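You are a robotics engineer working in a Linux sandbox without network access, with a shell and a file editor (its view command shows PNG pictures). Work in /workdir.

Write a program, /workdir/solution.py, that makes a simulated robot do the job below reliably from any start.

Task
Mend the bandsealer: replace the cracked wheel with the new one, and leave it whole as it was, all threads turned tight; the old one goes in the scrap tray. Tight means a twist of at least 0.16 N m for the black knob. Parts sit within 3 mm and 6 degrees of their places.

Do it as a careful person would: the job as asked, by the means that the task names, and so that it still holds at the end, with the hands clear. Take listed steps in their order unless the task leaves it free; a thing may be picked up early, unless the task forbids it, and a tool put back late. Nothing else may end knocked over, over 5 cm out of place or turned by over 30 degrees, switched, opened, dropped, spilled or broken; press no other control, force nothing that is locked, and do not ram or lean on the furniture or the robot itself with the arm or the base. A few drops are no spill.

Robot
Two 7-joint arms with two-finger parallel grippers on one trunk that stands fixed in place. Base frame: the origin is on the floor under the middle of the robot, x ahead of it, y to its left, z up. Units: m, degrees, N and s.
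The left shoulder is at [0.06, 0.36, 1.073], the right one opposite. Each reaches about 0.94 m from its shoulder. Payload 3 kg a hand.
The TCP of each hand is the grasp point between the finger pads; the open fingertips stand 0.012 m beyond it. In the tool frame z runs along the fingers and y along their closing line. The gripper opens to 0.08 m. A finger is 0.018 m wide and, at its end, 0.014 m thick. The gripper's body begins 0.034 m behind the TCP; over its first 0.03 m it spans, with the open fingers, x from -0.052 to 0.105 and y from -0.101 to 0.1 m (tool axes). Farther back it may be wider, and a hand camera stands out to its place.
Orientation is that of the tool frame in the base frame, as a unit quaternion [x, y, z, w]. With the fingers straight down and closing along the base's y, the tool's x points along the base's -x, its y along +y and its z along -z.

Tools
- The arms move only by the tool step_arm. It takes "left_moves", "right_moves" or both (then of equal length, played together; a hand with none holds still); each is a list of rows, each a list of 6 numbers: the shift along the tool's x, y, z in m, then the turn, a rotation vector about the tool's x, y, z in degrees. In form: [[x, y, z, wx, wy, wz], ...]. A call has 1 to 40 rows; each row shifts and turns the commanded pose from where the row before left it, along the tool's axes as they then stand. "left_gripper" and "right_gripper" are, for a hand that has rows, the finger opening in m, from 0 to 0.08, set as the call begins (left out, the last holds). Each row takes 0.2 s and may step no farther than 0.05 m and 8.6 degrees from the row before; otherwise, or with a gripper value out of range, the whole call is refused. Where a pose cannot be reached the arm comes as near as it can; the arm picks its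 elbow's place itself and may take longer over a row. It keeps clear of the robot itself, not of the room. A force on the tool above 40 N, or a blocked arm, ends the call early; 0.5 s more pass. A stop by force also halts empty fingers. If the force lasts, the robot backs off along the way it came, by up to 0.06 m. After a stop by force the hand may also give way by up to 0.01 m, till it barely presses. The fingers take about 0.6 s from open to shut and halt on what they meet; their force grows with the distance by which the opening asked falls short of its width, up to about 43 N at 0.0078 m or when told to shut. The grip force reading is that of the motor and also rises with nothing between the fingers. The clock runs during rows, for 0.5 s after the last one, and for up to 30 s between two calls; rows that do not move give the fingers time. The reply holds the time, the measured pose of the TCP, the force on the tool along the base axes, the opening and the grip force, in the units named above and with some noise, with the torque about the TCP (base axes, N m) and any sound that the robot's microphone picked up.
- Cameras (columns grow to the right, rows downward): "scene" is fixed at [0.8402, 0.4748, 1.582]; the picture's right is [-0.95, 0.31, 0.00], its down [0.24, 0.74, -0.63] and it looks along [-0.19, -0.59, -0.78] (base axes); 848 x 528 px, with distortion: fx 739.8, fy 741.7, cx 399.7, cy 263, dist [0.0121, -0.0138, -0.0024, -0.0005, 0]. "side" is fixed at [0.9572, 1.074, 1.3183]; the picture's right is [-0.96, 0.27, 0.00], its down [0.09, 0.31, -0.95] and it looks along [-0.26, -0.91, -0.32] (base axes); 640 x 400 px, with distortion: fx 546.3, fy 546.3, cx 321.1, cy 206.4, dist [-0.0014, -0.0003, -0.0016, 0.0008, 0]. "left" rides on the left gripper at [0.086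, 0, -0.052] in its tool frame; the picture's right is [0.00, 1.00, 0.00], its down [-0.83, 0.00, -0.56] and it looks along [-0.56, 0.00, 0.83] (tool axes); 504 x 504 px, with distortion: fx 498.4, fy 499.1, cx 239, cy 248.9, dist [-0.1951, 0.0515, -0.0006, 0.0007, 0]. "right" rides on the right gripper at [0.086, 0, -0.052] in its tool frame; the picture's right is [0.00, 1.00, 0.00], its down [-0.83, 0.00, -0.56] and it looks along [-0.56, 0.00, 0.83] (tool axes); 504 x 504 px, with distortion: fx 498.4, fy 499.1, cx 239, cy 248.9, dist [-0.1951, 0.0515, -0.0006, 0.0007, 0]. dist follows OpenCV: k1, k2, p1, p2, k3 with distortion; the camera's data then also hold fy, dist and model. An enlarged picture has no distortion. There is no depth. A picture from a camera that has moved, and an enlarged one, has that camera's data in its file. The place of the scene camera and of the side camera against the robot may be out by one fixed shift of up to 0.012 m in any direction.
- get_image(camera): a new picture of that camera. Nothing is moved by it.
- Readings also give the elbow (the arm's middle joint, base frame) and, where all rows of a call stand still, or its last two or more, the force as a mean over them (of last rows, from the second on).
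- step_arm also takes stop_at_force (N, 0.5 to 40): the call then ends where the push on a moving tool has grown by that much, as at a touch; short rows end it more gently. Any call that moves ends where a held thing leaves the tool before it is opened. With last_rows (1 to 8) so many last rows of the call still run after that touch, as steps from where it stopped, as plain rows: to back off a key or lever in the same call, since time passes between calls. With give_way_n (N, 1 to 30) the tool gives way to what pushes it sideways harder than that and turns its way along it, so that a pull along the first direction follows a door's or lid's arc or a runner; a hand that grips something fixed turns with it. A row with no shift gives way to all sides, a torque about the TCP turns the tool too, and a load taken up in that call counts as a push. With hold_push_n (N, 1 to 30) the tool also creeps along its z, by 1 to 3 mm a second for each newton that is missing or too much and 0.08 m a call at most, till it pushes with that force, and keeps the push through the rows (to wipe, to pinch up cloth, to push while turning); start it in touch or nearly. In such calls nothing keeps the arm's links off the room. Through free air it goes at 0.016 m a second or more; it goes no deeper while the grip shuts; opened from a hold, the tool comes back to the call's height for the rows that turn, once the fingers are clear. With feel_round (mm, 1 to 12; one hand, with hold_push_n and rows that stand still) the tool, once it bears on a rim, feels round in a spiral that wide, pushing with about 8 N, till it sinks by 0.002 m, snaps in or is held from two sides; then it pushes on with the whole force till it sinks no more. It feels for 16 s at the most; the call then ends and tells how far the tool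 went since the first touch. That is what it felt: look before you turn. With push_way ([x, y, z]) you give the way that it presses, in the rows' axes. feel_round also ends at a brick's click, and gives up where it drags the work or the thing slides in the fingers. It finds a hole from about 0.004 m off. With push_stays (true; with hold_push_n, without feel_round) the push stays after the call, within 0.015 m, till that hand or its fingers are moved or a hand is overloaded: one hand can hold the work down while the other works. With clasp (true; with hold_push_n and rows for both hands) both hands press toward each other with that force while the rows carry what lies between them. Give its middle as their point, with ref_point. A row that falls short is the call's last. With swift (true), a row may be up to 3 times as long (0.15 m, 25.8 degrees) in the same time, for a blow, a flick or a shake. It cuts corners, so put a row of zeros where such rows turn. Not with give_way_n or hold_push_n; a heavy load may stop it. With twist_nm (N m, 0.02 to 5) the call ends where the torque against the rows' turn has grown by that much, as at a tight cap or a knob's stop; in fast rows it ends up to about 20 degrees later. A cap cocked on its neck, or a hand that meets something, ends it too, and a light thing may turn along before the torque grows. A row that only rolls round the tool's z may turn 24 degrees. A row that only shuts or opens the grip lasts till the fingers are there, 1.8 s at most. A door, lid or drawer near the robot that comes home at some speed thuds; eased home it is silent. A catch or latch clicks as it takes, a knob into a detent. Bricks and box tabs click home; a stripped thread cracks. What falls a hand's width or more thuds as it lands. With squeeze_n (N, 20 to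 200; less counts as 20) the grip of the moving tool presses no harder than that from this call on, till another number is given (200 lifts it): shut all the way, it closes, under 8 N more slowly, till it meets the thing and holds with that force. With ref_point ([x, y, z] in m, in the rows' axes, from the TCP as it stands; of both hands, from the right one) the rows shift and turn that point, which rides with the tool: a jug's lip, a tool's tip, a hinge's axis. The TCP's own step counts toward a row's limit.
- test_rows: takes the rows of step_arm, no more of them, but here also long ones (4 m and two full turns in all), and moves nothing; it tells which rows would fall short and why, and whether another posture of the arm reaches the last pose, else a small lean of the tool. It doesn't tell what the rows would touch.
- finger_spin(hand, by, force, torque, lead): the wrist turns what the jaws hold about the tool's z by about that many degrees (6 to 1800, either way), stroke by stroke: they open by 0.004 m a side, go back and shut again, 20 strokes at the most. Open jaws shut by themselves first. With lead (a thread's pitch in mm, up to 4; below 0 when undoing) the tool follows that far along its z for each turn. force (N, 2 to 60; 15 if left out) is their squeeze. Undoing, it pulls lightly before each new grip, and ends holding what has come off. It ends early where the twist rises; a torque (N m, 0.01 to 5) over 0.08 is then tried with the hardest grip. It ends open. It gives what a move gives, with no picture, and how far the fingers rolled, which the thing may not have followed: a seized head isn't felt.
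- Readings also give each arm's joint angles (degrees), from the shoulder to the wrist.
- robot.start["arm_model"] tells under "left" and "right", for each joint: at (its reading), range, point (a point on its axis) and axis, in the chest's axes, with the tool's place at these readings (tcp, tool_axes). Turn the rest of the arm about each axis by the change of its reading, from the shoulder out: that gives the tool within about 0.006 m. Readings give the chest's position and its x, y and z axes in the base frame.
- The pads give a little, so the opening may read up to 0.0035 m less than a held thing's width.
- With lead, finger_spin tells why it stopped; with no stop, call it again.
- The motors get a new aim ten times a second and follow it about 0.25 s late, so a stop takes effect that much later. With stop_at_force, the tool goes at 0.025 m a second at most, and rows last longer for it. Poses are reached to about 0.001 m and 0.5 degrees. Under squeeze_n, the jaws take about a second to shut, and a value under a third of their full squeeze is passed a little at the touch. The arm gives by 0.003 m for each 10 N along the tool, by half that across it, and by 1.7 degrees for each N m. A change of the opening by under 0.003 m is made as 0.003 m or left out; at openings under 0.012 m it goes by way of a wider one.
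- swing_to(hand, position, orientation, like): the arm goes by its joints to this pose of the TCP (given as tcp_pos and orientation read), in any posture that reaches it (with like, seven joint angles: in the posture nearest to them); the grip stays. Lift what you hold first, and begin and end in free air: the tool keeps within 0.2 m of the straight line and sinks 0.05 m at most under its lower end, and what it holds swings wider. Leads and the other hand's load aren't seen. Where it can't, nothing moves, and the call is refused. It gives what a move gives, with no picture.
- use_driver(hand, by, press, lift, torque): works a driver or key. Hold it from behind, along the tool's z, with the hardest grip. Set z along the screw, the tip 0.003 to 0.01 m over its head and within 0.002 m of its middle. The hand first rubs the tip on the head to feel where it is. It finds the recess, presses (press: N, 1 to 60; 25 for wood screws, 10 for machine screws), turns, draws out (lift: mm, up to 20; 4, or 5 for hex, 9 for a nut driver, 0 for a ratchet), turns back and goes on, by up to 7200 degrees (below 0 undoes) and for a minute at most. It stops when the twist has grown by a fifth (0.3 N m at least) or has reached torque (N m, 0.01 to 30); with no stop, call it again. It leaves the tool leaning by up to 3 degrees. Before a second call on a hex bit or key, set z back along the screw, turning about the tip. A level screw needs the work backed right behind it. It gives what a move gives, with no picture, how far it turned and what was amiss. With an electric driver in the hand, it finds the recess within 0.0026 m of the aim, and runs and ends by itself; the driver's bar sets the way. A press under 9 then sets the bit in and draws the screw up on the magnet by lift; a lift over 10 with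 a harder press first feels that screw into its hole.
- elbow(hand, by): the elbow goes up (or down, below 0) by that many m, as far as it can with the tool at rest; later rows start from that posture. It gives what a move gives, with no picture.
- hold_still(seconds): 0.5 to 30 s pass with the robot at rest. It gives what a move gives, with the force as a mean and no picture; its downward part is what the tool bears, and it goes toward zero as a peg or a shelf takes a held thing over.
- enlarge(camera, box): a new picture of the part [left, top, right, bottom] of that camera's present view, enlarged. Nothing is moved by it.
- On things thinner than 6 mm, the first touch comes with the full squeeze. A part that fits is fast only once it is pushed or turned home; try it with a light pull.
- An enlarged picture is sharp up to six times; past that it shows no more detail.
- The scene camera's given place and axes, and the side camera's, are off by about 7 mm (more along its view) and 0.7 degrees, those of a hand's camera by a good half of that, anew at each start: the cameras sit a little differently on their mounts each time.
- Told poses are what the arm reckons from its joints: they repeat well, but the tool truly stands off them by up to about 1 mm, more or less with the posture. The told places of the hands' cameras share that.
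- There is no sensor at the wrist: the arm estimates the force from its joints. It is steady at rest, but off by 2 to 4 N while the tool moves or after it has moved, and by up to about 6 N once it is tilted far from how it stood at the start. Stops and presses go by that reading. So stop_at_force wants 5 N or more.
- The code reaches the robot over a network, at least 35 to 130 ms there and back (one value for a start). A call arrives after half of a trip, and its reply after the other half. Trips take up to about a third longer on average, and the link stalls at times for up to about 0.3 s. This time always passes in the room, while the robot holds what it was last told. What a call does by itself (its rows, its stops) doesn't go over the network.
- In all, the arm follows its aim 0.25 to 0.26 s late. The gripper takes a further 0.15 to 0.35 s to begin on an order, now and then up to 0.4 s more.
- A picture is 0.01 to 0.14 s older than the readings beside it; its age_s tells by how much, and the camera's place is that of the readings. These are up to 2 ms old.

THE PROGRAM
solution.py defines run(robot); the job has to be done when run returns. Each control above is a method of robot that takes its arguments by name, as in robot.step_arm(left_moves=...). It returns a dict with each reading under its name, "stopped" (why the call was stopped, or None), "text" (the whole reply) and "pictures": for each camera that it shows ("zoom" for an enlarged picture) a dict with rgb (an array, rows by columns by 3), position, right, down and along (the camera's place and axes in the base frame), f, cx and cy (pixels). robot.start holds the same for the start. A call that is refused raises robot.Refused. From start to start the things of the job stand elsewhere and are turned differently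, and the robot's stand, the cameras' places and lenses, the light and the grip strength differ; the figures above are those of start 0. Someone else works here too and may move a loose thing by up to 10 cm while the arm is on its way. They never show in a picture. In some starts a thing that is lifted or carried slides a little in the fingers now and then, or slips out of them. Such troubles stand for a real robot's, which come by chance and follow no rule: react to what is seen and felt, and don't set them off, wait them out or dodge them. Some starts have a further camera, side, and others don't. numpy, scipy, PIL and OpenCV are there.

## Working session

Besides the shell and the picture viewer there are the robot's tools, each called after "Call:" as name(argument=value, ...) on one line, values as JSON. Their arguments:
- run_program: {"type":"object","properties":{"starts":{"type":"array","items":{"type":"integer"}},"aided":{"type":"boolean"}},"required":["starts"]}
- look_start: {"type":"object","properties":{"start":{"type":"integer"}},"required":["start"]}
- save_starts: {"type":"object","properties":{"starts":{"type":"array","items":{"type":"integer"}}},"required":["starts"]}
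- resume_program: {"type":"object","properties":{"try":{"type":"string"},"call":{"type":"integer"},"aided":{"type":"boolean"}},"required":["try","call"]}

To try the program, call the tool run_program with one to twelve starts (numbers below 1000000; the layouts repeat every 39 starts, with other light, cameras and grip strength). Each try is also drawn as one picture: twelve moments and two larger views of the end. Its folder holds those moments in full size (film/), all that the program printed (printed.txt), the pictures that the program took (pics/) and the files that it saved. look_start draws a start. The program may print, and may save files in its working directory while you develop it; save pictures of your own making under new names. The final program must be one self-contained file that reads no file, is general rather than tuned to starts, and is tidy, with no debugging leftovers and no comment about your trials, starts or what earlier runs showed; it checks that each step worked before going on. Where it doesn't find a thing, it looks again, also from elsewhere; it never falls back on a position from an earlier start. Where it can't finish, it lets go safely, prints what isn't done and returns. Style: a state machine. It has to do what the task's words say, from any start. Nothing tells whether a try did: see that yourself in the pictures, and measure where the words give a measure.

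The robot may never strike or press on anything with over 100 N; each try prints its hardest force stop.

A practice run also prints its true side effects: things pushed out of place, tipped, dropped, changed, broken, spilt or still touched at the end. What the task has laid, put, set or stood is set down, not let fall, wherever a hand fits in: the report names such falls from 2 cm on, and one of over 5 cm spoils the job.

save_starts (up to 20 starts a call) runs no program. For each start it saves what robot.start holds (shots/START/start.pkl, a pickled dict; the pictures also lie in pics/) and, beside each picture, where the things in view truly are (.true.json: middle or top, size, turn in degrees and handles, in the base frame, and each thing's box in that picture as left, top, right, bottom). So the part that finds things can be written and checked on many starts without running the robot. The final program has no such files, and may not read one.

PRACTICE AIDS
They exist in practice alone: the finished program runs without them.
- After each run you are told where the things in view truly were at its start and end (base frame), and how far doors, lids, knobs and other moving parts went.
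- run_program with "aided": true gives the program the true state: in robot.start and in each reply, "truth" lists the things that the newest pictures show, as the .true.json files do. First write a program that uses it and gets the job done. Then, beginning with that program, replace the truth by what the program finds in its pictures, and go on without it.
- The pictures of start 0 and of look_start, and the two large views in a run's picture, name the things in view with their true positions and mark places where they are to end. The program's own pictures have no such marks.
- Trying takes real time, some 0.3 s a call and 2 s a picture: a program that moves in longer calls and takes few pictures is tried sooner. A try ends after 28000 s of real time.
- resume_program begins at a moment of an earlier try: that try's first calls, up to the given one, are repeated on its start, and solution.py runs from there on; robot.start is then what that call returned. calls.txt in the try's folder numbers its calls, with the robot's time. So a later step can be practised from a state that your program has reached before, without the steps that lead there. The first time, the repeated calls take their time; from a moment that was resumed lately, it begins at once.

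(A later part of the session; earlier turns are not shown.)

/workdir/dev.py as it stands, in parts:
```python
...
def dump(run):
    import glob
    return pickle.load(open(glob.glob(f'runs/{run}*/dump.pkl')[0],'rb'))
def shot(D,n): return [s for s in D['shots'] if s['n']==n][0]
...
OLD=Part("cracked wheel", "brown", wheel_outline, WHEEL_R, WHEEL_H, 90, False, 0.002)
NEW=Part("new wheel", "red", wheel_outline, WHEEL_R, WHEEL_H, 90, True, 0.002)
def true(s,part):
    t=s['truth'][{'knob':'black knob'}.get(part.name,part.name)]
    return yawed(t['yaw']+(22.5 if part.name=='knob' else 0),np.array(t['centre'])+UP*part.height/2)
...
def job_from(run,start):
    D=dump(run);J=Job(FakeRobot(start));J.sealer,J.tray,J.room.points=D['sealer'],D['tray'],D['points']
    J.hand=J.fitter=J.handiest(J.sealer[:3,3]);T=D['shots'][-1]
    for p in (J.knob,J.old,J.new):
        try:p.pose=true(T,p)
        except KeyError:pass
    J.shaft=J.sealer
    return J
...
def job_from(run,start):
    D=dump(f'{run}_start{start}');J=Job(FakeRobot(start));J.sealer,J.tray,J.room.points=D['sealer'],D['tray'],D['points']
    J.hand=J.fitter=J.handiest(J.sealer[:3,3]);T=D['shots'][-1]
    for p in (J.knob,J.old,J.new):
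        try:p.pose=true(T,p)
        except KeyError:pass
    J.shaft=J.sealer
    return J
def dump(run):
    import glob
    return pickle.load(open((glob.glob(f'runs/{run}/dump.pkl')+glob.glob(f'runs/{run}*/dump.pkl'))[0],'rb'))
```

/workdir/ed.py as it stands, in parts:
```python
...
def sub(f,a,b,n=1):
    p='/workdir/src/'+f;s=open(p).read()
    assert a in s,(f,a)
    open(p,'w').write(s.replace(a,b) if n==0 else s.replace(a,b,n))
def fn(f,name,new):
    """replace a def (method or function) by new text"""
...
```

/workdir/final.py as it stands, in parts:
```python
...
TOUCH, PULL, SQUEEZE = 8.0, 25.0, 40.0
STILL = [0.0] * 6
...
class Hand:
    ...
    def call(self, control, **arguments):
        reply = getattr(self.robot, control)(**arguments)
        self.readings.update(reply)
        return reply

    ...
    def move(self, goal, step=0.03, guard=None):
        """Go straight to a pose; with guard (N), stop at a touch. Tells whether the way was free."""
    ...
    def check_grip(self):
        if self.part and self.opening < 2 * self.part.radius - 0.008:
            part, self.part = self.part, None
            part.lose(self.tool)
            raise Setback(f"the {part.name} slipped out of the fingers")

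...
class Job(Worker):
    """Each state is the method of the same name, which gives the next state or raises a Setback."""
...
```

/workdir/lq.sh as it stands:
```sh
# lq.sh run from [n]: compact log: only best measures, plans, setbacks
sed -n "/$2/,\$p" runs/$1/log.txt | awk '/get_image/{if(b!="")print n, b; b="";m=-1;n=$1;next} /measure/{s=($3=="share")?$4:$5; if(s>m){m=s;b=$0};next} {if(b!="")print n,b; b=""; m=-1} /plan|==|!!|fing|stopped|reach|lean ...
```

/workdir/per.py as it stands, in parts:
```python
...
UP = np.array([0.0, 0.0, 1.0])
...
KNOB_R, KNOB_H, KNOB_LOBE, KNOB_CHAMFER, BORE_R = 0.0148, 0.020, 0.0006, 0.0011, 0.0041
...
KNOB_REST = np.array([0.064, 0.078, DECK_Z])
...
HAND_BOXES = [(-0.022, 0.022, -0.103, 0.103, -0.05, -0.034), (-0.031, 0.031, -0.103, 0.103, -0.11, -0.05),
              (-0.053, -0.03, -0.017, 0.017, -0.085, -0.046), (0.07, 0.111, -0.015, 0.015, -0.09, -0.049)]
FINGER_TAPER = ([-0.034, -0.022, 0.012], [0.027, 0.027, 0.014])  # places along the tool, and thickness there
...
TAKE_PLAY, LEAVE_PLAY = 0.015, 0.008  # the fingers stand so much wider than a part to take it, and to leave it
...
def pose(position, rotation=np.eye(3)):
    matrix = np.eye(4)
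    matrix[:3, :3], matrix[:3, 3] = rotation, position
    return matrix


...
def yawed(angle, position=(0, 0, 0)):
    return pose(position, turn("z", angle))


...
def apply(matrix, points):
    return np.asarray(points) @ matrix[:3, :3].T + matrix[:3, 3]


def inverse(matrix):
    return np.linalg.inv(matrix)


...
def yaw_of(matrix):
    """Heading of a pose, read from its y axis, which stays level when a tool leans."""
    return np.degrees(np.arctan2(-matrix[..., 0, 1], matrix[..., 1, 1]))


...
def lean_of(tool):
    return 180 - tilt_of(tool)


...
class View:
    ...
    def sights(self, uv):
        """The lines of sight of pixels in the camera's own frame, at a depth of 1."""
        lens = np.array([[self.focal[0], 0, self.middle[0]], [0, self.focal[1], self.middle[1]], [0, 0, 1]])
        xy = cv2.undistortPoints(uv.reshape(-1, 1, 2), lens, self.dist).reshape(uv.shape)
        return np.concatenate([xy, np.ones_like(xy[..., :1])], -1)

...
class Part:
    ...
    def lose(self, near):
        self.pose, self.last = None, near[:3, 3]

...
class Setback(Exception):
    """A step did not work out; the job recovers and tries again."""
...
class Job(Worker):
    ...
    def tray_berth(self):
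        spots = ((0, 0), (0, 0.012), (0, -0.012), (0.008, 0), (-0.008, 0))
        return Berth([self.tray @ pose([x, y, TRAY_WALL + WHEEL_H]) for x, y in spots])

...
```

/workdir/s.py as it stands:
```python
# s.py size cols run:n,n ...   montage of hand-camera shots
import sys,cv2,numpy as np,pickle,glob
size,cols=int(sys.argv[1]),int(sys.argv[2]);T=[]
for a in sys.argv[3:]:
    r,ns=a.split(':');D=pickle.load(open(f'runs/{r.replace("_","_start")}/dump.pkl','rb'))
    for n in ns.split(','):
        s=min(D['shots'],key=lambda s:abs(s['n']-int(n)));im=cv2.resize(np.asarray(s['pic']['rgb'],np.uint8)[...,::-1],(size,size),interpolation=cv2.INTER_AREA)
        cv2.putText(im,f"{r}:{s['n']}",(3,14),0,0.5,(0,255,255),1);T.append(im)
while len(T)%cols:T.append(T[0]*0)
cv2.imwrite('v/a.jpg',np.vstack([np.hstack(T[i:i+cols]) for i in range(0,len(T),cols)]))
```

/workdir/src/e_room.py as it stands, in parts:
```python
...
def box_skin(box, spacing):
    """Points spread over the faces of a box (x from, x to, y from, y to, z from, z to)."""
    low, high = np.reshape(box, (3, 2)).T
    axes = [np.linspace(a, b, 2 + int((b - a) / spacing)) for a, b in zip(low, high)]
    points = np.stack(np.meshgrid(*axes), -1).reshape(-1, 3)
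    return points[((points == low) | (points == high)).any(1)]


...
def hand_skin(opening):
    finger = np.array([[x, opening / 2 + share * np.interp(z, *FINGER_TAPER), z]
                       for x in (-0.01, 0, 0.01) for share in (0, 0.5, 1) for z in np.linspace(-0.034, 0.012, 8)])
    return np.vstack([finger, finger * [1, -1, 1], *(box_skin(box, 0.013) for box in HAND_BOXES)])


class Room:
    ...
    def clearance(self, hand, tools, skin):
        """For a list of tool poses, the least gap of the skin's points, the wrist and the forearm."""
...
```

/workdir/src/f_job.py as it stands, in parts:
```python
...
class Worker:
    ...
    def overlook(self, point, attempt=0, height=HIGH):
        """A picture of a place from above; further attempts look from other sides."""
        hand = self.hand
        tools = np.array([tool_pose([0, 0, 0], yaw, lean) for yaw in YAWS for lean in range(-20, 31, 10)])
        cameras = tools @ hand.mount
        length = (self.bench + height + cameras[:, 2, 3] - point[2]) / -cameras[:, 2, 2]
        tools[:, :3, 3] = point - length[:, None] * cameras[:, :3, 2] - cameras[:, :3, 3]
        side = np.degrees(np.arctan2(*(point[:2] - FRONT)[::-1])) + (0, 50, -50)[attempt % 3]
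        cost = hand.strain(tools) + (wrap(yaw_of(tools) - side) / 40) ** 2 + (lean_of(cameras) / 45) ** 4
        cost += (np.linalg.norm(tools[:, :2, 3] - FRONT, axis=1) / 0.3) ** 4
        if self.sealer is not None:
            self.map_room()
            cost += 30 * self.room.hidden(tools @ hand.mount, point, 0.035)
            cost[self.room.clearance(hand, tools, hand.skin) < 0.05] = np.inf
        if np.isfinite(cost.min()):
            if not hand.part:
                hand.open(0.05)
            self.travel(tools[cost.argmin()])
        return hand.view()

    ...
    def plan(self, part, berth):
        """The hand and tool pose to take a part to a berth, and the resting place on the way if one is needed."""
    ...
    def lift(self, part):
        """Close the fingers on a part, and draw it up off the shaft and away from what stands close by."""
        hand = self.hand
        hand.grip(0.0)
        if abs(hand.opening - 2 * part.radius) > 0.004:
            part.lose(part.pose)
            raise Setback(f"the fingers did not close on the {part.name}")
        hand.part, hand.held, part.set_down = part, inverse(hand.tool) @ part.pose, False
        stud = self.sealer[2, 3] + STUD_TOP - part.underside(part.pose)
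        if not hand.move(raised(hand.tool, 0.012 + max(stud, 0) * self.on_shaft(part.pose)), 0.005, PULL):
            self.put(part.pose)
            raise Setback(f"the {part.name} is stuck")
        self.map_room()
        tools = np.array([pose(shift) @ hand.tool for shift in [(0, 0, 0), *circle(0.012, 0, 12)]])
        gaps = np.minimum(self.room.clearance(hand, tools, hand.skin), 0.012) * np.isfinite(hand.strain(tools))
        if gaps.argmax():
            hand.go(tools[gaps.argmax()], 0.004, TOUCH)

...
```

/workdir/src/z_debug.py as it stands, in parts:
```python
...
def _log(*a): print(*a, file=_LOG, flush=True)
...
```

```bash
cd /workdir && for s in 236 242 243; do grep -A14 FORCE runs/027_start$s/log.txt | cut -c1-150 | sed 's/F \[.*\] Mz//' ; done; grep -c " elbo" runs/027*/log.txt; grep -h -B1 " elbo" runs/027_start251/log.txt runs/027_start236/log.txt | sed 's/F \[.*\] Mz//' | cut -c1-170 | head -40; grep -l "leant\|blocked" runs/027*/log.txt
```

```text
FORCE
138 step r 1 gripper=0.039 ueeze_n=40.0 t 379.9 [0.6964, -0.306, 0.9195] yaw -19.6 lean 20.1  -0.09 w 0.0393 q7 45.5 E [0.249, -0
139 step r 9 t 382.4 [0.7429, -0.307, 0.9027] yaw 36.8 lean 6.6  -0.06 w 0.0393 q7 -23.9 E [0.3009, -0.4071, 1.2881]  
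140 step r 9 t 384.7 [0.7888, -0.3071, 0.8857] yaw 93.7 lean 6.5  0.02 w 0.0393 q7 -72.2 E [0.345, -0.3961, 1.2278]  
141 step r 9 t 387.0 [0.8363, -0.3076, 0.8691] yaw 150.2 lean 19.9  0.06 w 0.0393 q7 -116.1 E [0.354, -0.408, 1.207]  
142 step r 1 t 387.8 [0.8362, -0.3078, 0.8689] yaw 150.0 lean 19.8  0.03 w 0.0393 q7 -115.9 E [0.354, -0.408, 1.207]  
143 step r 2 t 388.7 [0.8358, -0.3082, 0.8444] yaw 150.0 lean 19.8  -0.19 w 0.0393 q7 -115.0 E [0.3599, -0.4071, 1.1939]  
144 step r 14 t_force=8.0 t 392.1 [0.8538, -0.3177, 0.7878] yaw 150.4 lean 20.2  -0.12 w 0.0393 q7 -116.4 E [0.3762, -0.4011, 1.1
145 step r 1 gripper=0.0 ueeze_n=40.0 t 393.2 [0.8539, -0.3177, 0.7881] yaw 150.4 lean 20.2  -0.17 w 0.0235 q7 -116.5 E [0.3762, 
146 step r 2 t_force=8.0 t 394.1 [0.8541, -0.3178, 0.7916] yaw 150.4 lean 20.0  0.02 w 0.0235 q7 -116.9 E [0.376, -0.4, 1.146]  
147 step r 6 t_force=8.0 t 395.9 [0.8735, -0.3184, 0.7927] yaw 149.9 lean 20.2  -0.09 w 0.0235 q7 -119.7 E [0.3809, -0.3911, 1.1
148 step r 3 t_force=8.0 t 397.0 [0.8742, -0.3184, 0.7882] yaw 150.3 lean 19.7  -0.05 w 0.0235 q7 -120.9 E [0.382, -0.3918, 1.119
149 step r 1 gripper=0.032 ueeze_n=40.0 t 398.2 [0.8743, -0.3185, 0.7883] yaw 150.3 lean 19.7  -0.05 w 0.0315 q7 -120.9 E [0.382,
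150 step r 5 t 399.7 [0.8564, -0.3087, 0.8439] yaw 150.3 lean 19.7  -0.07 w 0.0315 q7 -118.5 E [0.3681, -0.3989, 1.1741]  
151 step r 1 gripper=0.05 ueeze_n=40.0 t 400.8 [0.8565, -0.3086, 0.844] yaw 150.3 lean 19.7  -0.08 w 0.0495 q7 -118.5 E [0.3681,
FORCE
165 step l 9 t 470.1 [0.6443, 0.0783, 1.1006] yaw 10.4 lean 10.3  0.0 w 0.0502 q7 35.1 E [0.175, 0.263, 1.363]  
166 get_image left
167 step l 3 t 471.4 [0.6043, 0.0708, 1.1006] yaw 10.4 lean 10.3  0.1 w 0.0502 q7 40.5 E [0.1531, 0.2849, 1.3768]  
168 get_image left
169 step l 3 t 472.7 [0.6378, 0.118, 1.1003] yaw 10.4 lean 10.3  0.05 w 0.0502 q7 33.6 E [0.165, 0.2872, 1.374]  
170 get_image left
!! setback forced
== recover cpu 80
171 step l 1 gripper=0.0542 ueeze_n=40.0 t 476.5 [0.6377, 0.1178, 1.1003] yaw 10.4 lean 10.3  0.05 w 0.0545 q7 33.7 E [0.165, 0
172 step l 1 gripper=0.05 ueeze_n=40.0 t 478.6 [0.6377, 0.1178, 1.1003] yaw 10.4 lean 10.3  0.05 w 0.0502 q7 33.7 E [0.165, 0.2
173 step l 8 t 480.9 [0.6192, 0.0357, 0.9206] yaw 9.7 lean 20.1  -0.03 w 0.0502 q7 23.4 E [0.263, 0.201, 1.274]  
174 get_image left
   measure knob share 0.53 d 0.17 moved [-0.2, 0.1, -0.1, 0.0, 0.4, 0.0] tilt 0.4 err [0.7, -0.5, 2.3] yaw -0.5 truetilt 0
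== fit_new cpu 81
FORCE
92 step l 8 t 359.4 [0.5196, 0.1683, 1.0999] yaw 40.1 lean 19.8  -0.2 w 0.0498 q7 53.9 E [0.126, 0.3579, 1.393]  
93 get_image left
94 step l 3 t 360.7 [0.4896, 0.1425, 1.0994] yaw 40.1 lean 19.8  -0.36 w 0.0498 q7 60.1 E [0.1149, 0.38, 1.3939]  
95 get_image left
96 step l 3 t 362.0 [0.4933, 0.1988, 1.1004] yaw 40.0 lean 19.9  -0.16 w 0.0498 q7 56.7 E [0.1051, 0.4031, 1.3939]  
97 get_image left
!! setback forced
== recover cpu 52
98 step l 1 gripper=0.0538 ueeze_n=40.0 t 365.5 [0.4933, 0.1984, 1.1004] yaw 40.1 lean 19.8  -0.16 w 0.0538 q7 56.8 E [0.1051, 0.
99 step l 1 gripper=0.05 ueeze_n=40.0 t 366.9 [0.4933, 0.1984, 1.1004] yaw 40.1 lean 19.8  -0.17 w 0.0498 q7 56.8 E [0.1051, 0.40
100 step l 8 t 369.2 [0.443, 0.0062, 1.0997] yaw -0.2 lean 19.9  -0.17 w 0.0498 q7 33.2 E [0.133, 0.286, 1.3829]  
101 get_image left
   tray 0.98 (array([0.489, 0.008]), 36) ([0.489, 0.009, 0.755], 37.0)
== park_knob cpu 53
runs/027_start230/log.txt:3
runs/027_start236/log.txt:1
runs/027_start241/log.txt:0
runs/027_start242/log.txt:0
runs/027_start243/log.txt:0
runs/027_start245/log.txt:2
runs/027_start246/log.txt:1
runs/027_start247/log.txt:1
runs/027_start248/log.txt:1
runs/027_start249/log.txt:2
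runs/027_start250/log.txt:0
runs/027_start251/log.txt:0
294 step r 9 t 841.0 [0.3603, -0.4609, 1.1519] yaw 0.3 lean 0.4  -0.17 w 0.0502 q7 7.5 E [-0.1168, -0.4919, 1.3138]  
295 elbo r 0 by=0.1 t 842.4 [0.3607, -0.4603, 1.152] yaw 0.1 lean 0.2  -0.22 w 0.0502 q7 -8.7 E [-0.112, -0.3761, 1.3501]  ['right hand out of reach, approached as far as
runs/027_start241/log.txt
runs/027_start245/log.txt
```

```bash
cd /workdir && grep -h -B2 "leant\|blocked" runs/027_start241/log.txt runs/027_start245/log.txt | sed 's/F \[.*\] Mz//' | cut -c1-260 | head -20; grep "tray\|INJECT" runs/027_start249/log.txt | cut -c1-120; export OMP_NUM_THREADS=1; python3 s.py 330 4 027_249:106,131,134,137,140,144,147,298
```

```text
143 step l 3 t 430.8 [0.8178, 0.169, 0.8903] yaw -169.0 lean 29.9  0.06 w 0.0517 q7 -127.2 E [0.33, 0.2928, 1.243]  
144 step l 2 t 431.8 [0.8024, 0.1666, 0.9153] yaw -169.0 lean 29.9  -0.1 w 0.0517 q7 -126.6 E [0.3152, 0.2961, 1.2659]  
145 step l 7 t 434.5 [0.8053, 0.1578, 0.9237] yaw -170.4 lean 83.0  0.16 w 0.0517 q7 -102.3 E [0.2231, 0.083, 1.0168] stopped in row 7 (left hand): the arm was blocked (forearm on something outside); the commanded pose is now the measured one ['the left forear
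146 step l 1 gripper=0.0567 t 435.7 [0.8049, 0.1587, 0.9238] yaw -170.4 lean 83.0  -0.03 w 0.0568 q7 -102.3 E [0.2239, 0.0831, 1.016]  ['the left forearm leant on something, up to 20 N', 'heard: thud']
147 step l 3 t 436.9 [0.8049, 0.1587, 0.9238] yaw -170.6 lean 83.0  -0.04 w 0.0568 q7 -102.3 E [0.2239, 0.0831, 1.016]  ['the left forearm leant on something, up to 12 N']
148 step l 1 gripper=0.0 ueeze_n=40.0 t 439.1 [0.805, 0.1602, 0.9218] yaw -170.5 lean 82.7  0.01 w 0.0 q7 -102.6 E [0.224, 0.0831, 1.018]  ['the left forearm leant on something, up to 12 N']
--
107 step l 1 t 364.6 [0.8843, 0.2775, 0.7999] yaw -9.9 lean 20.1  0.04 w 0.0515 q7 -12.9 E [0.377, 0.3078, 1.132]  
108 step l 2 t 365.6 [0.8747, 0.2796, 0.8278] yaw -9.9 lean 20.1  0.12 w 0.0515 q7 -13.4 E [0.3689, 0.307, 1.164]  
109 step l 7 t 367.5 [0.8731, 0.2791, 0.8299] yaw -9.9 lean 63.9  0.06 w 0.0515 q7 -32.2 E [0.382, 0.392, 1.1139] stopped in row 7 (left hand): the arm was blocked; the commanded pose is now the measured one ['left hand out of reach, approached as far as the a
110 step l 1 gripper=0.056499999999999995 t 368.7 [0.8731, 0.2789, 0.83] yaw -9.8 lean 63.9  0.05 w 0.0566 q7 -32.2 E [0.3819, 0.3919, 1.115]  ['the left wrist leant on something, up to 4 N']
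   tray 0.99 (array([0.582, 0.033]), 81) ([0.554, 0.016, 0.755], 81.0)
   tray 0.24 (array([ 0.546, -0.006]), 81) ([0.554, 0.016, 0.755], 81.0)
   tray 0.98 (array([0.552, 0.015]), 81) ([0.554, 0.016, 0.755], 81.0)
   tray 0.86 (array([0.554, 0.015]), 81) ([0.554, 0.016, 0.755], 81.0)
INJECT
   tray 0.80 (array([0.554, 0.015]), 81) ([0.554, 0.014, 0.755], 81.0)
   tray 0.96 (array([0.548, 0.023]), 111) ([0.574, 0.041, 0.854], 21.0)
   tray 0.96 (array([0.542, 0.029]), 144) ([0.55, 0.054, 0.853], 53.0)
   tray 0.96 (array([0.548, 0.039]), 105) ([0.563, 0.052, 0.853], 15.0)
   tray 0.96 (array([0.554, 0.057]), 135) ([0.555, 0.069, 0.854], 46.0)
!! setback the tray does not stay in one place
   tray 1.00 (array([ 0.43 , -0.097]), 0) ([0.478, 0.067, 1.094], 101.0)
   tray 0.96 (array([ 0.432, -0.077]), 150) ([0.428, -0.065, 0.853], 61.0)
   tray 0.96 (array([ 0.424, -0.085]), 0) ([0.414, -0.052, 0.853], 91.0)
   tray 0.96 (array([ 0.434, -0.065]), 150) ([0.43, -0.054, 0.853], 61.0)
   tray 0.96 (array([ 0.424, -0.049]), 0) ([0.416, -0.039, 0.852], 91.0)
!! setback the tray does not stay in one place
   tray 1.00 (array([ 0.602, -0.081]), 0) ([0.449, 0.023, 1.094], 0.0)
   tray 0.96 (array([ 0.598, -0.073]), 141) ([0.605, -0.05, 0.854], 51.0)
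   tray 0.96 (array([ 0.594, -0.075]), 135) ([0.612, -0.047, 0.853], 43.0)
   tray 0.82 (array([ 0.612, -0.047]), 42) ([0.613, -0.048, 0.755], 42.0)
```

View /workdir/v/a.jpg

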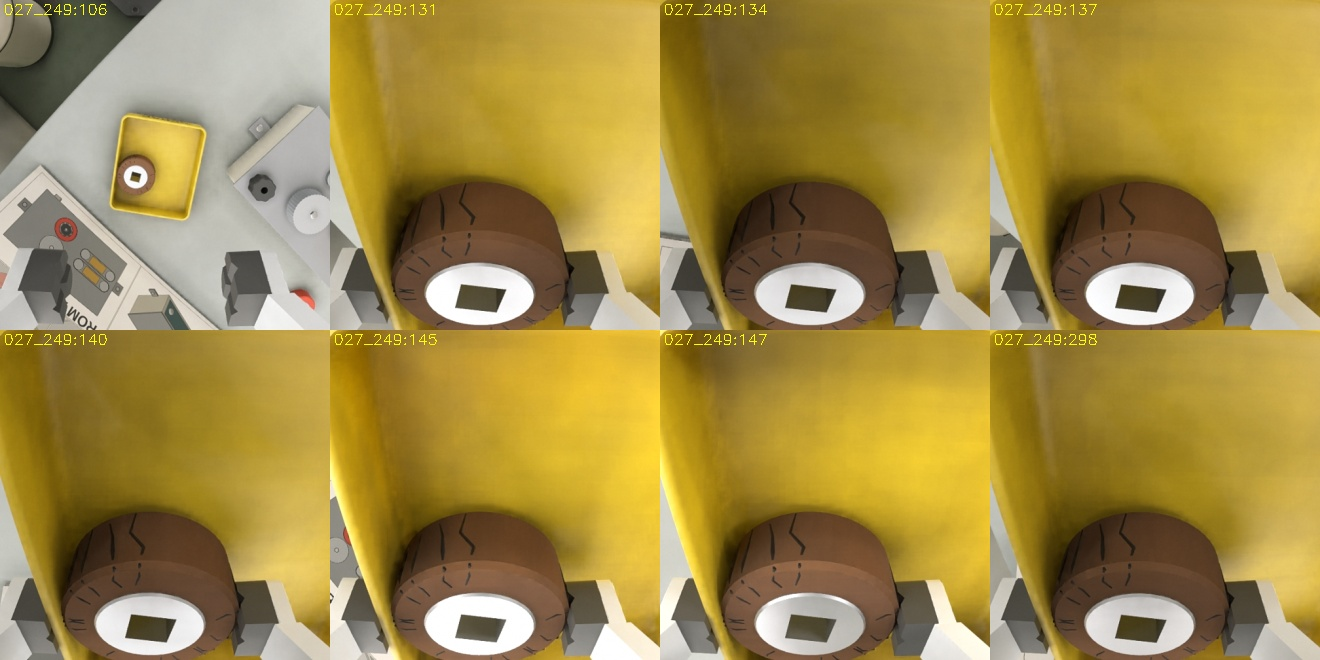

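```bash
cd /workdir && cat runs/02[2-7]*/log.txt | grep "gripper=0.0 " | sed 's/.* w \([0-9.]*\) .*/\1/' | sort -n | uniq -c | tr '\n' ';'; grep -n "hand_skin" src/*.py
```

```text
     30 0.0;      1 0.0235;      1 0.0271;     22 0.0272;     13 0.0273;     11 0.0274;      2 0.0276;      1 0.0277;      3 0.0278;      2 0.0281;      5 0.0283;      6 0.0284;      5 0.0285;      4 0.0286;      2 0.0287;      4 0.0288;      7 0.0289;      8 0.029;      6 0.0291;      7 0.0292;     11 0.0293;      2 0.0508;      1 0.051;      3 0.0511;     11 0.0512;     28 0.0513;     37 0.0514;     27 0.0515;     11 0.0516;     12 0.0517;     11 0.0518;      8 0.0519;      1 0.052;      1 0.0537;src/d_hand.py:37:        skin = hand_skin(self.opening)
src/e_room.py:18:def hand_skin(opening):
src/f_job.py:237:        cost = self.room.cost(hand, tools, hand_skin(2 * part.radius + berth.play))
src/f_job.py:344:        skin = hand_skin(part.height + TAKE_PLAY)
src/z_debug.py:43:         "gap %.0f" % (1000 * w.room.clearance(h, tool[None], hand_skin(2 * part.radius + TAKE_PLAY))[0]), "strain %.1f" % h.strain(tool), rest and apply(inverse(w.sealer), rest.places[0][:3, 3]).round(3).tolist())
```

```bash
cd /workdir && python3 - <<'E'
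from ed import *
fn('e_room.py','hand_skin','''def hand_skin(width, play=0.0):
    """Points on the hand, and in the room that its fingers need to open from a width by some play."""
    finger = np.array([[x, width / 2 + y, z] for x in (-0.01, 0, 0.01) for z in np.linspace(-0.034, 0.012, 8)
                       for y in np.linspace(0, play / 2 + np.interp(z, *FINGER_TAPER), 5)])
    return np.vstack([finger, finger * [1, -1, 1], *(box_skin(box, 0.013) for box in HAND_BOXES)])
''')
sub('f_job.py','hand_skin(2 * part.radius + berth.play)','hand_skin(2 * part.radius, berth.play)')
sub('f_job.py','hand_skin(part.height + TAKE_PLAY)','hand_skin(part.height, TAKE_PLAY)')
sub('f_job.py','''        if abs(hand.opening - 2 * part.radius) > 0.004:
            part.lose(part.pose)
            raise Setback(f"the fingers did not close on the {part.name}")''','''        if not -0.004 < hand.opening - 2 * part.radius < 0.0008:
            part.lose(part.pose)
            raise Setback(f"the fingers did not close on the {part.name} alone")''')
sub('f_job.py','''        """A picture of a place from above; further attempts look from other sides."""''','''        """A picture of a place from above, past any held part; further attempts look from other sides."""''')
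sub('f_job.py','''        length = (self.bench + height + cameras[:, 2, 3] - point[2]) / -cameras[:, 2, 2]
        tools[:, :3, 3] = point - length[:, None] * cameras[:, :3, 2] - cameras[:, :3, 3]
''','''        sights = cameras[:, :3, :3] @ [0, -0.2 if hand.part else 0, 1]
        length = (self.bench + height + cameras[:, 2, 3] - point[2]) / -sights[:, 2]
        tools[:, :3, 3] = point - length[:, None] * sights - cameras[:, :3, 3]
''')
E
sed -n 14,28p src/e_room.py; sh build.sh; export OMP_NUM_THREADS=1; cat > t43.py <<'E'
from dev import *
J=job_from('027',249);D=dump('027_start249');s=shot(D,112)
t=s['truth']['scrap tray'];J.tray=yawed(t['yaw'],[*t['centre'][:2],J.bench]);J.knob.pose=J.sealer@pose(KNOB_REST+KNOB_H*UP);J.new.pose=true(s,NEW);J.old.pose=true(s,OLD)
print(apply(inverse(J.tray),J.old.pose[:3,3])*1000)
h,tool,rest=J.plan(J.old,J.tray_berth());print(h.name,yaw_of(inverse(J.tray)@tool),lean_of(tool),J.room.clearance(h,tool[None],hand_skin(.052,.015)),rest)
E
python3 t43.py
```

```text
    """How far places in the sealer's frame lie outside its deck."""
    return np.maximum.reduce([DECK_BOX[0] - x, x - DECK_BOX[1], DECK_BOX[2] - y, y - DECK_BOX[3]])


def hand_skin(width, play=0.0):
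    """Points on the hand, and in the room that its fingers need to open from a width by some play."""
    finger = np.array([[x, width / 2 + y, z] for x in (-0.01, 0, 0.01) for z in np.linspace(-0.034, 0.012, 8)
                       for y in np.linspace(0, play / 2 + np.interp(z, *FINGER_TAPER), 5)])
    return np.vstack([finger, finger * [1, -1, 1], *(box_skin(box, 0.013) for box in HAND_BOXES)])


class Room:
    """Heights of all that stands on the bench, on a grid in the sealer's frame."""
    CELL, HALF, LEVELS = 0.002, 0.55, 190

1573 final.py
[26.09 14.26 28.65]
left 23.99999999999997 0.0 [0.] Berth(places=[array([[-0.71,  0.71,  0.  ,  0.51],
       [-0.71, -0.71,  0.  ,  0.2 ],
       [ 0.  ,  0.  ,  1.  ,  0.83],
       [ 0.  ,  0.  ,  0.  ,  1.  ]])], step=90, play=0.008, lean=None)
```

```bash
cd /workdir && cat > src/x_tray.py <<'E'

import zlib
_ct = Job.carry_to_tray; _D = []
def _c(self):
    goal = _ct(self)
    if not _D:
        _D.append(1); h = self.hand
        rng = np.random.default_rng(zlib.crc32(np.asarray(self.robot.start["pictures"]["scene"]["rgb"]).tobytes()))
        h.move(pose(np.r_[rng.uniform(-0.025, 0.025, 2), -rng.uniform(0, 0.04)]) @ h.tool)
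        h.call("step_arm", **{h.name + "_moves": [STILL], h.name + "_gripper": h.opening + 0.005})
        h.call("step_arm", **{h.name + "_moves": [STILL] * 3})
        h.call("step_arm", **{h.name + "_moves": [STILL], h.name + "_gripper": 0.0}, squeeze_n=SQUEEZE)
        print("INJECT"); _log("INJECT"); h.check_grip()
    return goal
Job.carry_to_tray = _c
E
cat final.py src/z_debug.py src/x_tray.py > solution.py
```

```text
(no output)
```

Call:
run_program(starts=[252,253,254,255,256,257,258,259,261,262], aided=true)

```text
start 252: the program ran to its end; ended at 733 s after 231 calls; force stops 0; side effects: none; picture: runs/028_start252/film.png
truly, at the start (base frame, m): new wheel middle [0.782, 0.296, 0.752], turned -126.0 degrees; black knob middle [0.552, 0.24, 0.846], turned -135.0 degrees; cracked wheel middle [0.552, 0.24, 0.824], turned -135.0 degrees; band scrap top [0.478, 0.077, 0.744], turned -129.0 degrees; scrap tray middle [0.478, 0.077, 0.755], turned -129.0 degrees; band sealer leaflet middle [0.862, 0.105, 0.873], turned -141.0 degrees
truly, at the end (base frame, m): new wheel middle [0.552, 0.24, 0.824], turned 135.0 degrees; black knob middle [0.552, 0.24, 0.846], turned -59.0 degrees; cracked wheel middle [0.479, 0.077, 0.756], turned 23.0 degrees; band scrap top [0.479, 0.077, 0.744], turned -129.0 degrees
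INJECT
Could not put the cracked wheel in the scrap tray: the cracked wheel slipped out of the fingers.
The new wheel is on, the knob is tight, and the cracked wheel lies in the scrap tray.
{'SCRAP_OLD': 2} END

start 253: the program ran to its end; ended at 699 s after 221 calls; force stops 0; side effects: none; picture: runs/028_start253/film.png
truly, at the start (base frame, m): new wheel middle [0.663, -0.505, 0.752], turned -82.0 degrees; black knob middle [0.61, -0.321, 0.846], turned 180.0 degrees; cracked wheel middle [0.61, -0.321, 0.824], turned -180.0 degrees; band scrap top [0.398, -0.447, 0.744], turned -172.0 degrees; scrap tray middle [0.398, -0.447, 0.755], turned -172.0 degrees; band sealer leaflet middle [0.6, -0.715, 0.873], turned 178.0 degrees
truly, at the end (base frame, m): new wheel middle [0.61, -0.321, 0.824], turned -89.0 degrees; black knob middle [0.61, -0.321, 0.846], turned 50.0 degrees; cracked wheel middle [0.404, -0.446, 0.756], turned 79.0 degrees; band scrap top [0.399, -0.445, 0.744], turned -172.0 degrees; scrap tray middle [0.399, -0.445, 0.755], turned -172.0 degrees
INJECT
Could not put the cracked wheel in the scrap tray: the cracked wheel slipped out of the fingers.
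The new wheel is on, the knob is tight, and the cracked wheel lies in the scrap tray.
{'SCRAP_OLD': 2} END

start 254: the program ran to its end; ended at 716 s after 230 calls; force stops 0; side effects: none; picture: runs/028_start254/film.png
truly, at the start (base frame, m): new wheel middle [0.817, 0.096, 0.752], turned -97.0 degrees; black knob middle [0.721, -0.19, 0.846], turned -90.0 degrees; cracked wheel middle [0.721, -0.19, 0.824], turned -90.0 degrees; band scrap top [0.799, -0.39, 0.744], turned -69.0 degrees; scrap tray middle [0.799, -0.39, 0.755], turned -69.0 degrees
truly, at the end (base frame, m): new wheel middle [0.721, -0.19, 0.824], turned 89.0 degrees; black knob middle [0.721, -0.19, 0.846], turned 148.0 degrees; cracked wheel middle [0.798, -0.385, 0.756], turned -69.0 degrees; band scrap top [0.799, -0.39, 0.744], turned -69.0 degrees
INJECT
Could not put the cracked wheel in the scrap tray: the cracked wheel slipped out of the fingers.
The new wheel is on, the knob is tight, and the cracked wheel lies in the scrap tray.
{'SCRAP_OLD': 2} END

start 255: the program ran to its end; ended at 846 s after 286 calls; force stops 0; side effects: none; picture: runs/028_start255/film.png
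truly, at the start (base frame, m): new wheel middle [0.834, -0.367, 0.752], turned -75.0 degrees; black knob middle [0.56, -0.171, 0.846], turned 180.0 degrees; cracked wheel middle [0.56, -0.171, 0.824], turned -180.0 degrees; band scrap top [0.368, -0.24, 0.744], turned 160.0 degrees; band sealer leaflet middle [0.517, -0.536, 0.873], turned -173.0 degrees; scrap tray middle [0.368, -0.24, 0.755], turned 160.0 degrees
truly, at the end (base frame, m): new wheel middle [0.56, -0.171, 0.824], turned -179.0 degrees; black knob middle [0.56, -0.171, 0.846], turned 172.0 degrees; cracked wheel middle [0.369, -0.24, 0.756], turned -121.0 degrees; band scrap top [0.367, -0.239, 0.744], turned 160.0 degrees; band sealer leaflet middle [0.517, -0.536, 0.873], turned -173.0 degrees
INJECT
Could not put the cracked wheel in the scrap tray: the cracked wheel slipped out of the fingers.
Could not put the new wheel on the shaft: the new wheel does not go down over the shaft.
Could not draw back, look around and free the hand: the new wheel slipped out of the fingers.
The new wheel is on, the knob is tight, and the cracked wheel lies in the scrap tray.
{'SCRAP_OLD': 2, 'FIT_NEW': 2} END

start 256: the program ran to its end; ended at 819 s after 295 calls; force stops 0; side effects: band worn was dropped, not set down; picture: runs/028_start256/film.png
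truly, at the start (base frame, m): new wheel middle [0.832, 0.284, 0.752], turned 43.0 degrees; black knob middle [0.588, 0.134, 0.846], turned -135.0 degrees; cracked wheel middle [0.588, 0.134, 0.824], turned -135.0 degrees; band scrap top [0.489, -0.002, 0.744], turned -126.0 degrees; scrap tray middle [0.489, -0.002, 0.755], turned -126.0 degrees; band sealer leaflet middle [0.863, -0.04, 0.873], turned -138.0 degrees
truly, at the end (base frame, m): new wheel middle [0.588, 0.134, 0.824], turned 45.0 degrees; black knob middle [0.588, 0.134, 0.846], turned 149.0 degrees; cracked wheel middle [0.491, -0.042, 0.756], turned 81.0 degrees; band scrap top [0.488, -0.008, 0.744], turned -126.0 degrees
INJECT
Could not put the cracked wheel in the scrap tray: the cracked wheel slipped out of the fingers.
Could not put the cracked wheel in the scrap tray: the cracked wheel slipped out of the fingers.
Could not put the cracked wheel in the scrap tray: the cracked wheel cannot be reached.
Could not put the cracked wheel in the scrap tray: the cracked wheel cannot be reached.
The new wheel is on, the knob is tight, and the cracked wheel lies in the scrap tray.
{'SCRAP_OLD': 5} END

start 257: the program ran to its end; ended at 739 s after 236 calls; force stops 0; side effects: none; picture: runs/028_start257/film.png
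truly, at the start (base frame, m): new wheel middle [0.897, 0.281, 0.752], turned 176.0 degrees; black knob middle [0.623, 0.099, 0.846], turned -135.0 degrees; cracked wheel middle [0.623, 0.099, 0.824], turned -135.0 degrees; band scrap top [0.508, -0.043, 0.744], turned -108.0 degrees; band sealer leaflet middle [0.89, -0.02, 0.873], turned -146.0 degrees; scrap tray middle [0.508, -0.043, 0.755], turned -108.0 degrees
truly, at the end (base frame, m): new wheel middle [0.623, 0.099, 0.824], turned 135.0 degrees; black knob middle [0.623, 0.099, 0.846], turned 128.0 degrees; cracked wheel middle [0.51, -0.041, 0.756], turned 72.0 degrees; band scrap top [0.508, -0.044, 0.744], turned -108.0 degrees
INJECT
Could not put the cracked wheel in the scrap tray: the cracked wheel slipped out of the fingers.
The new wheel is on, the knob is tight, and the cracked wheel lies in the scrap tray.
{'SCRAP_OLD': 2} END

start 258: the program ran to its end; ended at 790 s after 262 calls; force stops 0; side effects: none; picture: runs/028_start258/film.png
truly, at the start (base frame, m): new wheel middle [0.784, 0.091, 0.752], turned -139.0 degrees; black knob middle [0.623, 0.169, 0.846], turned -135.0 degrees; cracked wheel middle [0.623, 0.169, 0.824], turned -135.0 degrees; band scrap top [0.577, -0.058, 0.744], turned -118.0 degrees; scrap tray middle [0.577, -0.058, 0.755], turned -118.0 degrees; band sealer leaflet middle [0.864, -0.103, 0.873], turned -143.0 degrees
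truly, at the end (base frame, m): new wheel middle [0.623, 0.169, 0.824], turned 45.0 degrees; black knob middle [0.623, 0.169, 0.846], turned -42.0 degrees; cracked wheel middle [0.577, -0.062, 0.756], turned 40.0 degrees; band scrap top [0.577, -0.059, 0.744], turned -118.0 degrees
INJECT
Could not put the cracked wheel in the scrap tray: the cracked wheel slipped out of the fingers.
Could not put the cracked wheel in the scrap tray: the cracked wheel slipped out of the fingers.
The new wheel is on, the knob is tight, and the cracked wheel lies in the scrap tray.
{'SCRAP_OLD': 3} END

start 259: the program ran to its end; ended at 802 s after 274 calls; force stops 0; side effects: none; picture: runs/028_start259/film.png
truly, at the start (base frame, m): new wheel middle [0.784, 0.084, 0.752], turned -2.0 degrees; black knob middle [0.588, 0.134, 0.846], turned -135.0 degrees; cracked wheel middle [0.588, 0.134, 0.824], turned -135.0 degrees; band scrap top [0.494, -0.064, 0.744], turned -123.0 degrees; scrap tray middle [0.494, -0.064, 0.755], turned -123.0 degrees; band sealer leaflet middle [0.871, -0.09, 0.873], turned -134.0 degrees
truly, at the end (base frame, m): new wheel middle [0.588, 0.134, 0.824], turned 46.0 degrees; black knob middle [0.588, 0.134, 0.846], turned -2.0 degrees; cracked wheel middle [0.503, -0.064, 0.756], turned 67.0 degrees; band scrap top [0.495, -0.063, 0.744], turned -123.0 degrees
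INJECT
Could not put the cracked wheel in the scrap tray: the cracked wheel slipped out of the fingers.
Could not put the cracked wheel in the scrap tray: the cracked wheel slipped out of the fingers.
The new wheel is on, the knob is tight, and the cracked wheel lies in the scrap tray.
{'SCRAP_OLD': 3} END

start 261: the program ran to its end; ended at 768 s after 255 calls; force stops 0; side effects: none; picture: runs/028_start261/film.png
truly, at the start (base frame, m): new wheel middle [0.857, -0.366, 0.752], turned -106.0 degrees; black knob middle [0.66, -0.271, 0.846], turned 180.0 degrees; cracked wheel middle [0.66, -0.271, 0.824], turned -180.0 degrees; band scrap top [0.457, -0.393, 0.744], turned 154.0 degrees; scrap tray middle [0.457, -0.393, 0.755], turned 154.0 degrees; band sealer leaflet middle [0.776, -0.622, 0.873], turned 179.0 degrees
truly, at the end (base frame, m): new wheel middle [0.66, -0.271, 0.824], turned 90.0 degrees; black knob middle [0.66, -0.271, 0.846], turned -37.0 degrees; cracked wheel middle [0.457, -0.397, 0.756], turned 93.0 degrees; band scrap top [0.457, -0.392, 0.744], turned 154.0 degrees; scrap tray middle [0.457, -0.392, 0.755], turned 154.0 degrees
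INJECT
Could not put the cracked wheel in the scrap tray: the cracked wheel slipped out of the fingers.
The new wheel is on, the knob is tight, and the cracked wheel lies in the scrap tray.
{'SCRAP_OLD': 2} END

start 262: the program ran to its end; ended at 719 s after 235 calls; force stops 0; side effects: none; picture: runs/028_start262/film.png
truly, at the start (base frame, m): new wheel middle [0.807, 0.175, 0.752], turned 18.0 degrees; black knob middle [0.552, 0.169, 0.846], turned -135.0 degrees; cracked wheel middle [0.552, 0.169, 0.824], turned -135.0 degrees; band scrap top [0.5, -0.03, 0.744], turned -146.0 degrees; band sealer leaflet middle [0.753, -0.118, 0.873], turned -135.0 degrees; scrap tray middle [0.5, -0.03, 0.755], turned -146.0 degrees
truly, at the end (base frame, m): new wheel middle [0.552, 0.169, 0.824], turned 45.0 degrees; black knob middle [0.552, 0.169, 0.846], turned -27.0 degrees; cracked wheel middle [0.494, -0.034, 0.756], turned -137.0 degrees; band scrap top [0.501, -0.03, 0.744], turned -147.0 degrees
INJECT
Could not put the cracked wheel in the scrap tray: the cracked wheel slipped out of the fingers.
The new wheel is on, the knob is tight, and the cracked wheel lies in the scrap tray.
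{'SCRAP_OLD': 2} END
```

```bash
cd /workdir && for s in 256 258 259; do echo "--- $s"; sh lq.sh 028_start$s "INJECT" 19 170 | grep -v "knob share" | sed 's/E \[.*\]//'; done; echo; sh lq.sh 028_start255 "== fit_new" 40 200 | sed 's/E \[[^]]*\]//'
```

```text
--- 256
INJECT
!! setback the cracked wheel slipped out of the fingers
== recover cpu 40
== scrap_old cpu 44
105  cracked wheel share 0.65 d 0.42 tilt 0.1 err [-1.6 2.0 4.2] yaw -0.1 tt 0
111  cracked wheel share 0.65 d 0.24 tilt 0.1 err [0.2 0.9 -0.4] yaw 0.6 tt 0
   plan cracked wheel left yaw(sealer) -12 lean 0 off [-9.0 -8.0 -2.0] gap 4 strain 0.0 [0.056 -0.004 -0.006]
121  cracked wheel share 0.79 d 0.14 tilt 0.3 err [-0.8 -0.2 0.2] yaw 0.6 tt 0
124  cracked wheel share 0.11 d 0.09 tilt 0.3 err [-1.9 -0.9 -0.3] yaw 0.8 tt 0
125 step l 1 gripper=0.0  t 419.0 [0.5004 0.0062 0.7664] yaw -146.4 lean 0.2 w 0.0503   
130  cracked wheel share 0.89 d 0.09 tilt 0.2 err [-1.0 0.7 0.8] yaw 0.6 tt 0
133 step l 12 g8 t 430.7 [0.5326 0.0968 0.8289] yaw -179.5 lean 0.5 w 0.0488  STOP 4 (left hand): touch
136  cracked wheel share 0.94 d 0.14 tilt 0.4 err [-0.7 -0.0 -0.3] yaw 0.9 tt 0
   plan cracked wheel left yaw(sealer) 130 lean 0 off [-0.0 0.0 -2.0] gap 19 strain 0.0 None
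141  cracked wheel share 1.00 d 0.14 tilt 0.3 err [0.6 0.6 -0.0] yaw 0.8 tt 0
145  cracked wheel share 0.99 d 0.10 tilt 0.5 err [0.3 0.2 0.2] yaw 0.8 tt 0
146 step l 1 gripper=0.0  t 452.3 [0.5498 0.0971 0.8276] yaw -4.0 lean 0.0 w 0.0519   
145 149 step l 5 t 457.5 [0.4907 0.0002 0.87] yaw 14.4 lean 0.1 w 0.0  STOP 5 (left hand): the held thing left the tool;  
--- 258
INJECT
!! setback the cracked wheel slipped out of the fingers
== recover cpu 61
== scrap_old cpu 64
108  cracked wheel share 0.69 d 0.42 tilt 0.2 err [-1.4 -4.1 0.3] yaw 0.4 tt 0
114  cracked wheel share 0.66 d 0.24 tilt 0.2 err [-0.0 -2.3 -2.3] yaw -0.0 tt 0
   plan cracked wheel left yaw(sealer) 34 lean -30 off [3.0 -8.0 1.0] gap 4 strain 0.0 [0.056 -0.004 -0.006]
123  cracked wheel share 0.65 d 0.14 tilt 0.2 err [-1.3 -1.2 -2.2] yaw 0.4 tt 0
126  cracked wheel share 0.61 d 0.10 tilt 1.4 err [-0.9 -0.8 -1.0] yaw 0.2 tt 0
127 step l 1 gripper=0.0  t 428.4 [0.5751 -0.0476 0.7671] yaw -101.1 lean 30.1 w 0.0514   
132  cracked wheel share 0.91 d 0.10 tilt 0.5 err [-1.0 -1.7 -1.2] yaw 0.0 tt 0
135 step l 12 g8 t 441.6 [0.5764 0.1231 0.8293] yaw -115.9 lean 30.3 w 0.0514  STOP 6 (left hand): touch
138  cracked wheel share 1.00 d 0.14 tilt 0.6 err [-1.4 -1.0 -1.1] yaw -0.7 tt 0
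   plan cracked wheel left yaw(sealer) -0 lean -5 off [0.0 -0.0 -2.0] gap 20 strain 0.0 None
141  cracked wheel share 1.00 d 0.14 tilt 0.5 err [-1.3 -0.7 -0.9] yaw -0.2 tt 0
144  cracked wheel share 0.98 d 0.10 tilt 0.5 err [-0.8 -1.0 -0.4] yaw -0.5 tt 0
145 step l 1 gripper=0.0  t 458.7 [0.5788 0.131 0.8265] yaw -135.6 lean 5.2 w 0.0522   
144 147 step l 2 t 462.8 [0.579 0.1309 0.8685] yaw -135.5 lean 5.2 w 0.042  STOP 2 (left hand): the held thing left the tool;  
--- 259
INJECT
!! setback the cracked wheel slipped out of the fingers
== recover cpu 40
== scrap_old cpu 44
107  cracked wheel share 0.74 d 0.42 tilt 0.6 err [2.5 -2.6 -0.5] yaw -0.5 tt 0
113  cracked wheel share 0.70 d 0.24 tilt 0.5 err [1.6 -1.4 -0.6] yaw 0.0 tt 0
   plan cracked wheel left yaw(sealer) 67 lean 5 off [-0.0 0.0 2.0] gap 4 strain 0.0 [-0.22 -0.05 -0.072]
121  cracked wheel share 0.76 d 0.14 tilt 0.5 err [0.7 -0.7 1.2] yaw -0.4 tt 0
124  cracked wheel share 0.63 d 0.10 tilt 0.1 err [0.7 -0.1 1.4] yaw -0.3 tt 0
125 step l 1 gripper=0.0  t 402.3 [0.5086 -0.075 0.7706] yaw -68.0 lean 4.8 w 0.0512   
124 127 step l 5 t 406.0 [0.5077 -0.0743 0.8656] yaw -68.0 lean 5.0 w 0.0  STOP 4 (left hand): the held thing left the tool;  
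!! setback the cracked wheel slipped out of the fingers
== recover cpu 66
== scrap_old cpu 69
138  cracked wheel share 0.73 d 0.42 tilt 0.2 err [1.9 -3.0 -0.1] yaw -0.3 tt 0
144  cracked wheel share 0.72 d 0.24 tilt 0.6 err [1.4 -1.7 -0.8] yaw -0.4 tt 0
   plan cracked wheel right yaw(sealer) -119 lean -25 off [-2.0 1.0 -2.0] gap 4 strain 0.0 None

== fit_new cpu 70
   plan new wheel right yaw(sealer) -135 lean 0 off [0.0 -0.0 -2.0] gap 17 strain 1.3 None
168  new wheel share 0.99 d 0.14 tilt 0.4 err [-0.1 0.8 -1.4] yaw -0.0 tt 0
171  new wheel share 1.00 d 0.10 tilt 0.9 err [-0.3 0.4 -0.9] yaw -0.2 tt 0
172 step r 1 gripper=0.0  t 449.1 [0.8334 -0.3657 0.7608] yaw 45.0 lean 0.3 w 0.0514   
177  new wheel share 0.89 d 0.10 tilt 1.2 err [-0.5 -0.5 -0.8] yaw 0.5 tt 0
181  new wheel share 0.87 d 0.10 tilt 1.0 err [-0.3 -0.0 -0.2] yaw 0.5 tt 0
186 step r 17 g8 t 471.1 [0.5601 -0.1717 0.8436] yaw -56.5 lean 0.4 w 0.0509  STOP 15 (right hand): touch
181 187 step r 2 _push_n=12 l_round=3 ush_way=[-0.0046004600460046 -0.004340434043404341 0.9999799979997999] t 477.2 [0.5599 -0.1708 0.8436] yaw -56.9 lean 0.2 w 0.0509  STOP 2
!! setback the new wheel does not go down over the shaft
== recover cpu 77
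189  new wheel share 0.84 d 0.10 tilt 0.1 err [0.0 0.2 -0.3] yaw 0.8 tt 0
193 194 step r 9 t 489.7 [0.5228 -0.2791 0.918] yaw -50.1 lean 10.0 w 0.0336  STOP 9 (right hand): the held thing left the tool;  
!! setback the new wheel slipped out of the fingers
== fit_new cpu 80
197  new wheel share 1.00 d 0.56 tilt 0.6 err [4.8 2.2 -4.1] yaw 1.1 tt 0
204  new wheel share 1.00 d 0.32 tilt 0.3 err [1.9 -0.1 -2.7] yaw 0.7 tt 0
   plan new wheel right yaw(sealer) -60 lean -20 off [-1.0 2.0 -2.0] gap 14 strain 0.1 None
214  new wheel share 0.93 d 0.14 tilt 0.3 err [-0.8 1.2 -1.5] yaw 0.6 tt 0
217  new wheel share 0.97 d 0.10 tilt 0.4 err [-0.6 1.1 -1.2] yaw 0.9 tt 0
218 step r 1 gripper=0.0  t 528.8 [0.7621 -0.3637 0.7605] yaw 120.9 lean 20.2 w 0.0518   
224  new wheel share 0.88 d 0.10 tilt 0.4 err [-0.4 -0.1 -0.8] yaw 0.1 tt 0
234  new wheel share 0.91 d 0.14 tilt 0.1 err [0.3 -0.1 -0.9] yaw 0.6 tt 0
== start_knob cpu 94
   plan knob right yaw(sealer) -130 lean 0 off [0.0 -0.0 -3.0] gap 22 strain 0.0 None
239  knob share 0.81 d 0.14 tilt 0.5 err [-0.6 1.0 0.2] yaw 0.6 tt 0
   plan knob right yaw(sealer) -121 lean 0 off [0.0 0.0 -3.0] gap 18 strain 0.0 None
241  knob share 0.82 d 0.14 tilt 0.4 err [-0.8 0.8 0.2] yaw 0.4 tt 0
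244  knob share 0.93 d 0.10 tilt 0.7 err [-0.6 0.6 0.1] yaw 0.6 tt 0
245 step r 1 gripper=0.0  t 574.7 [0.4845 -0.2425 0.8237] yaw 58.8 lean 0.3 w 0.0293   
250  knob share 0.93 d 0.10 tilt 0.5 err [-0.2 0.4 0.2] yaw 0.6 tt 0
253 step r 7 g8 t 587.4 [0.5612 -0.1714 0.8665] yaw -49.7 lean 0.6 w 0.0293  STOP 6 (right hand): touch
250 254 step r 2 _push_n=12 l_round=3 ush_way=[-0.004740389600770313 0.008810158206499217 0.9999499536570862] t 594.5 [0.5594 -0.1705 0.8616] yaw -49.6 lean 0.5 w 0.0293  STOP
255 fing r 0 by=360 force=25 lead=1.25 torque=0.35 t 623.0 [0.5596 -0.1707 0.8601] yaw -49.7 lean 0.5 w 0.0454   ['fingers rolled: 360.0' 'strokes: 3']
== tighten cpu 102
258  knob share 0.66 d 0.12 tilt 0.2 err [-0.3 0.5 -0.5] yaw -0.2 tt 0
260 fing r 0 by=720 force=25 lead=1.25 torque=0.35 t 692.4 [0.5597 -0.1708 0.8565] yaw 89.8 lean 0.6 w 0.0451   ['fingers rolled: 720.0' 'strokes: 6']
265  knob share 0.62 d 0.12 tilt 0.3 err [-0.5 0.6 -0.2] yaw -0.1 tt 0
267 fing r 0 by=720 force=25 lead=1.25 torque=0.35 t 766.8 [0.5594 -0.1713 0.8529] yaw 89.6 lean 0.8 w 0.0449   ['fingers rolled: 720.0' 'strokes: 6']
272  knob share 0.60 d 0.12 tilt 0.2 err [-0.3 0.6 -0.3] yaw 0.3 tt 0
```

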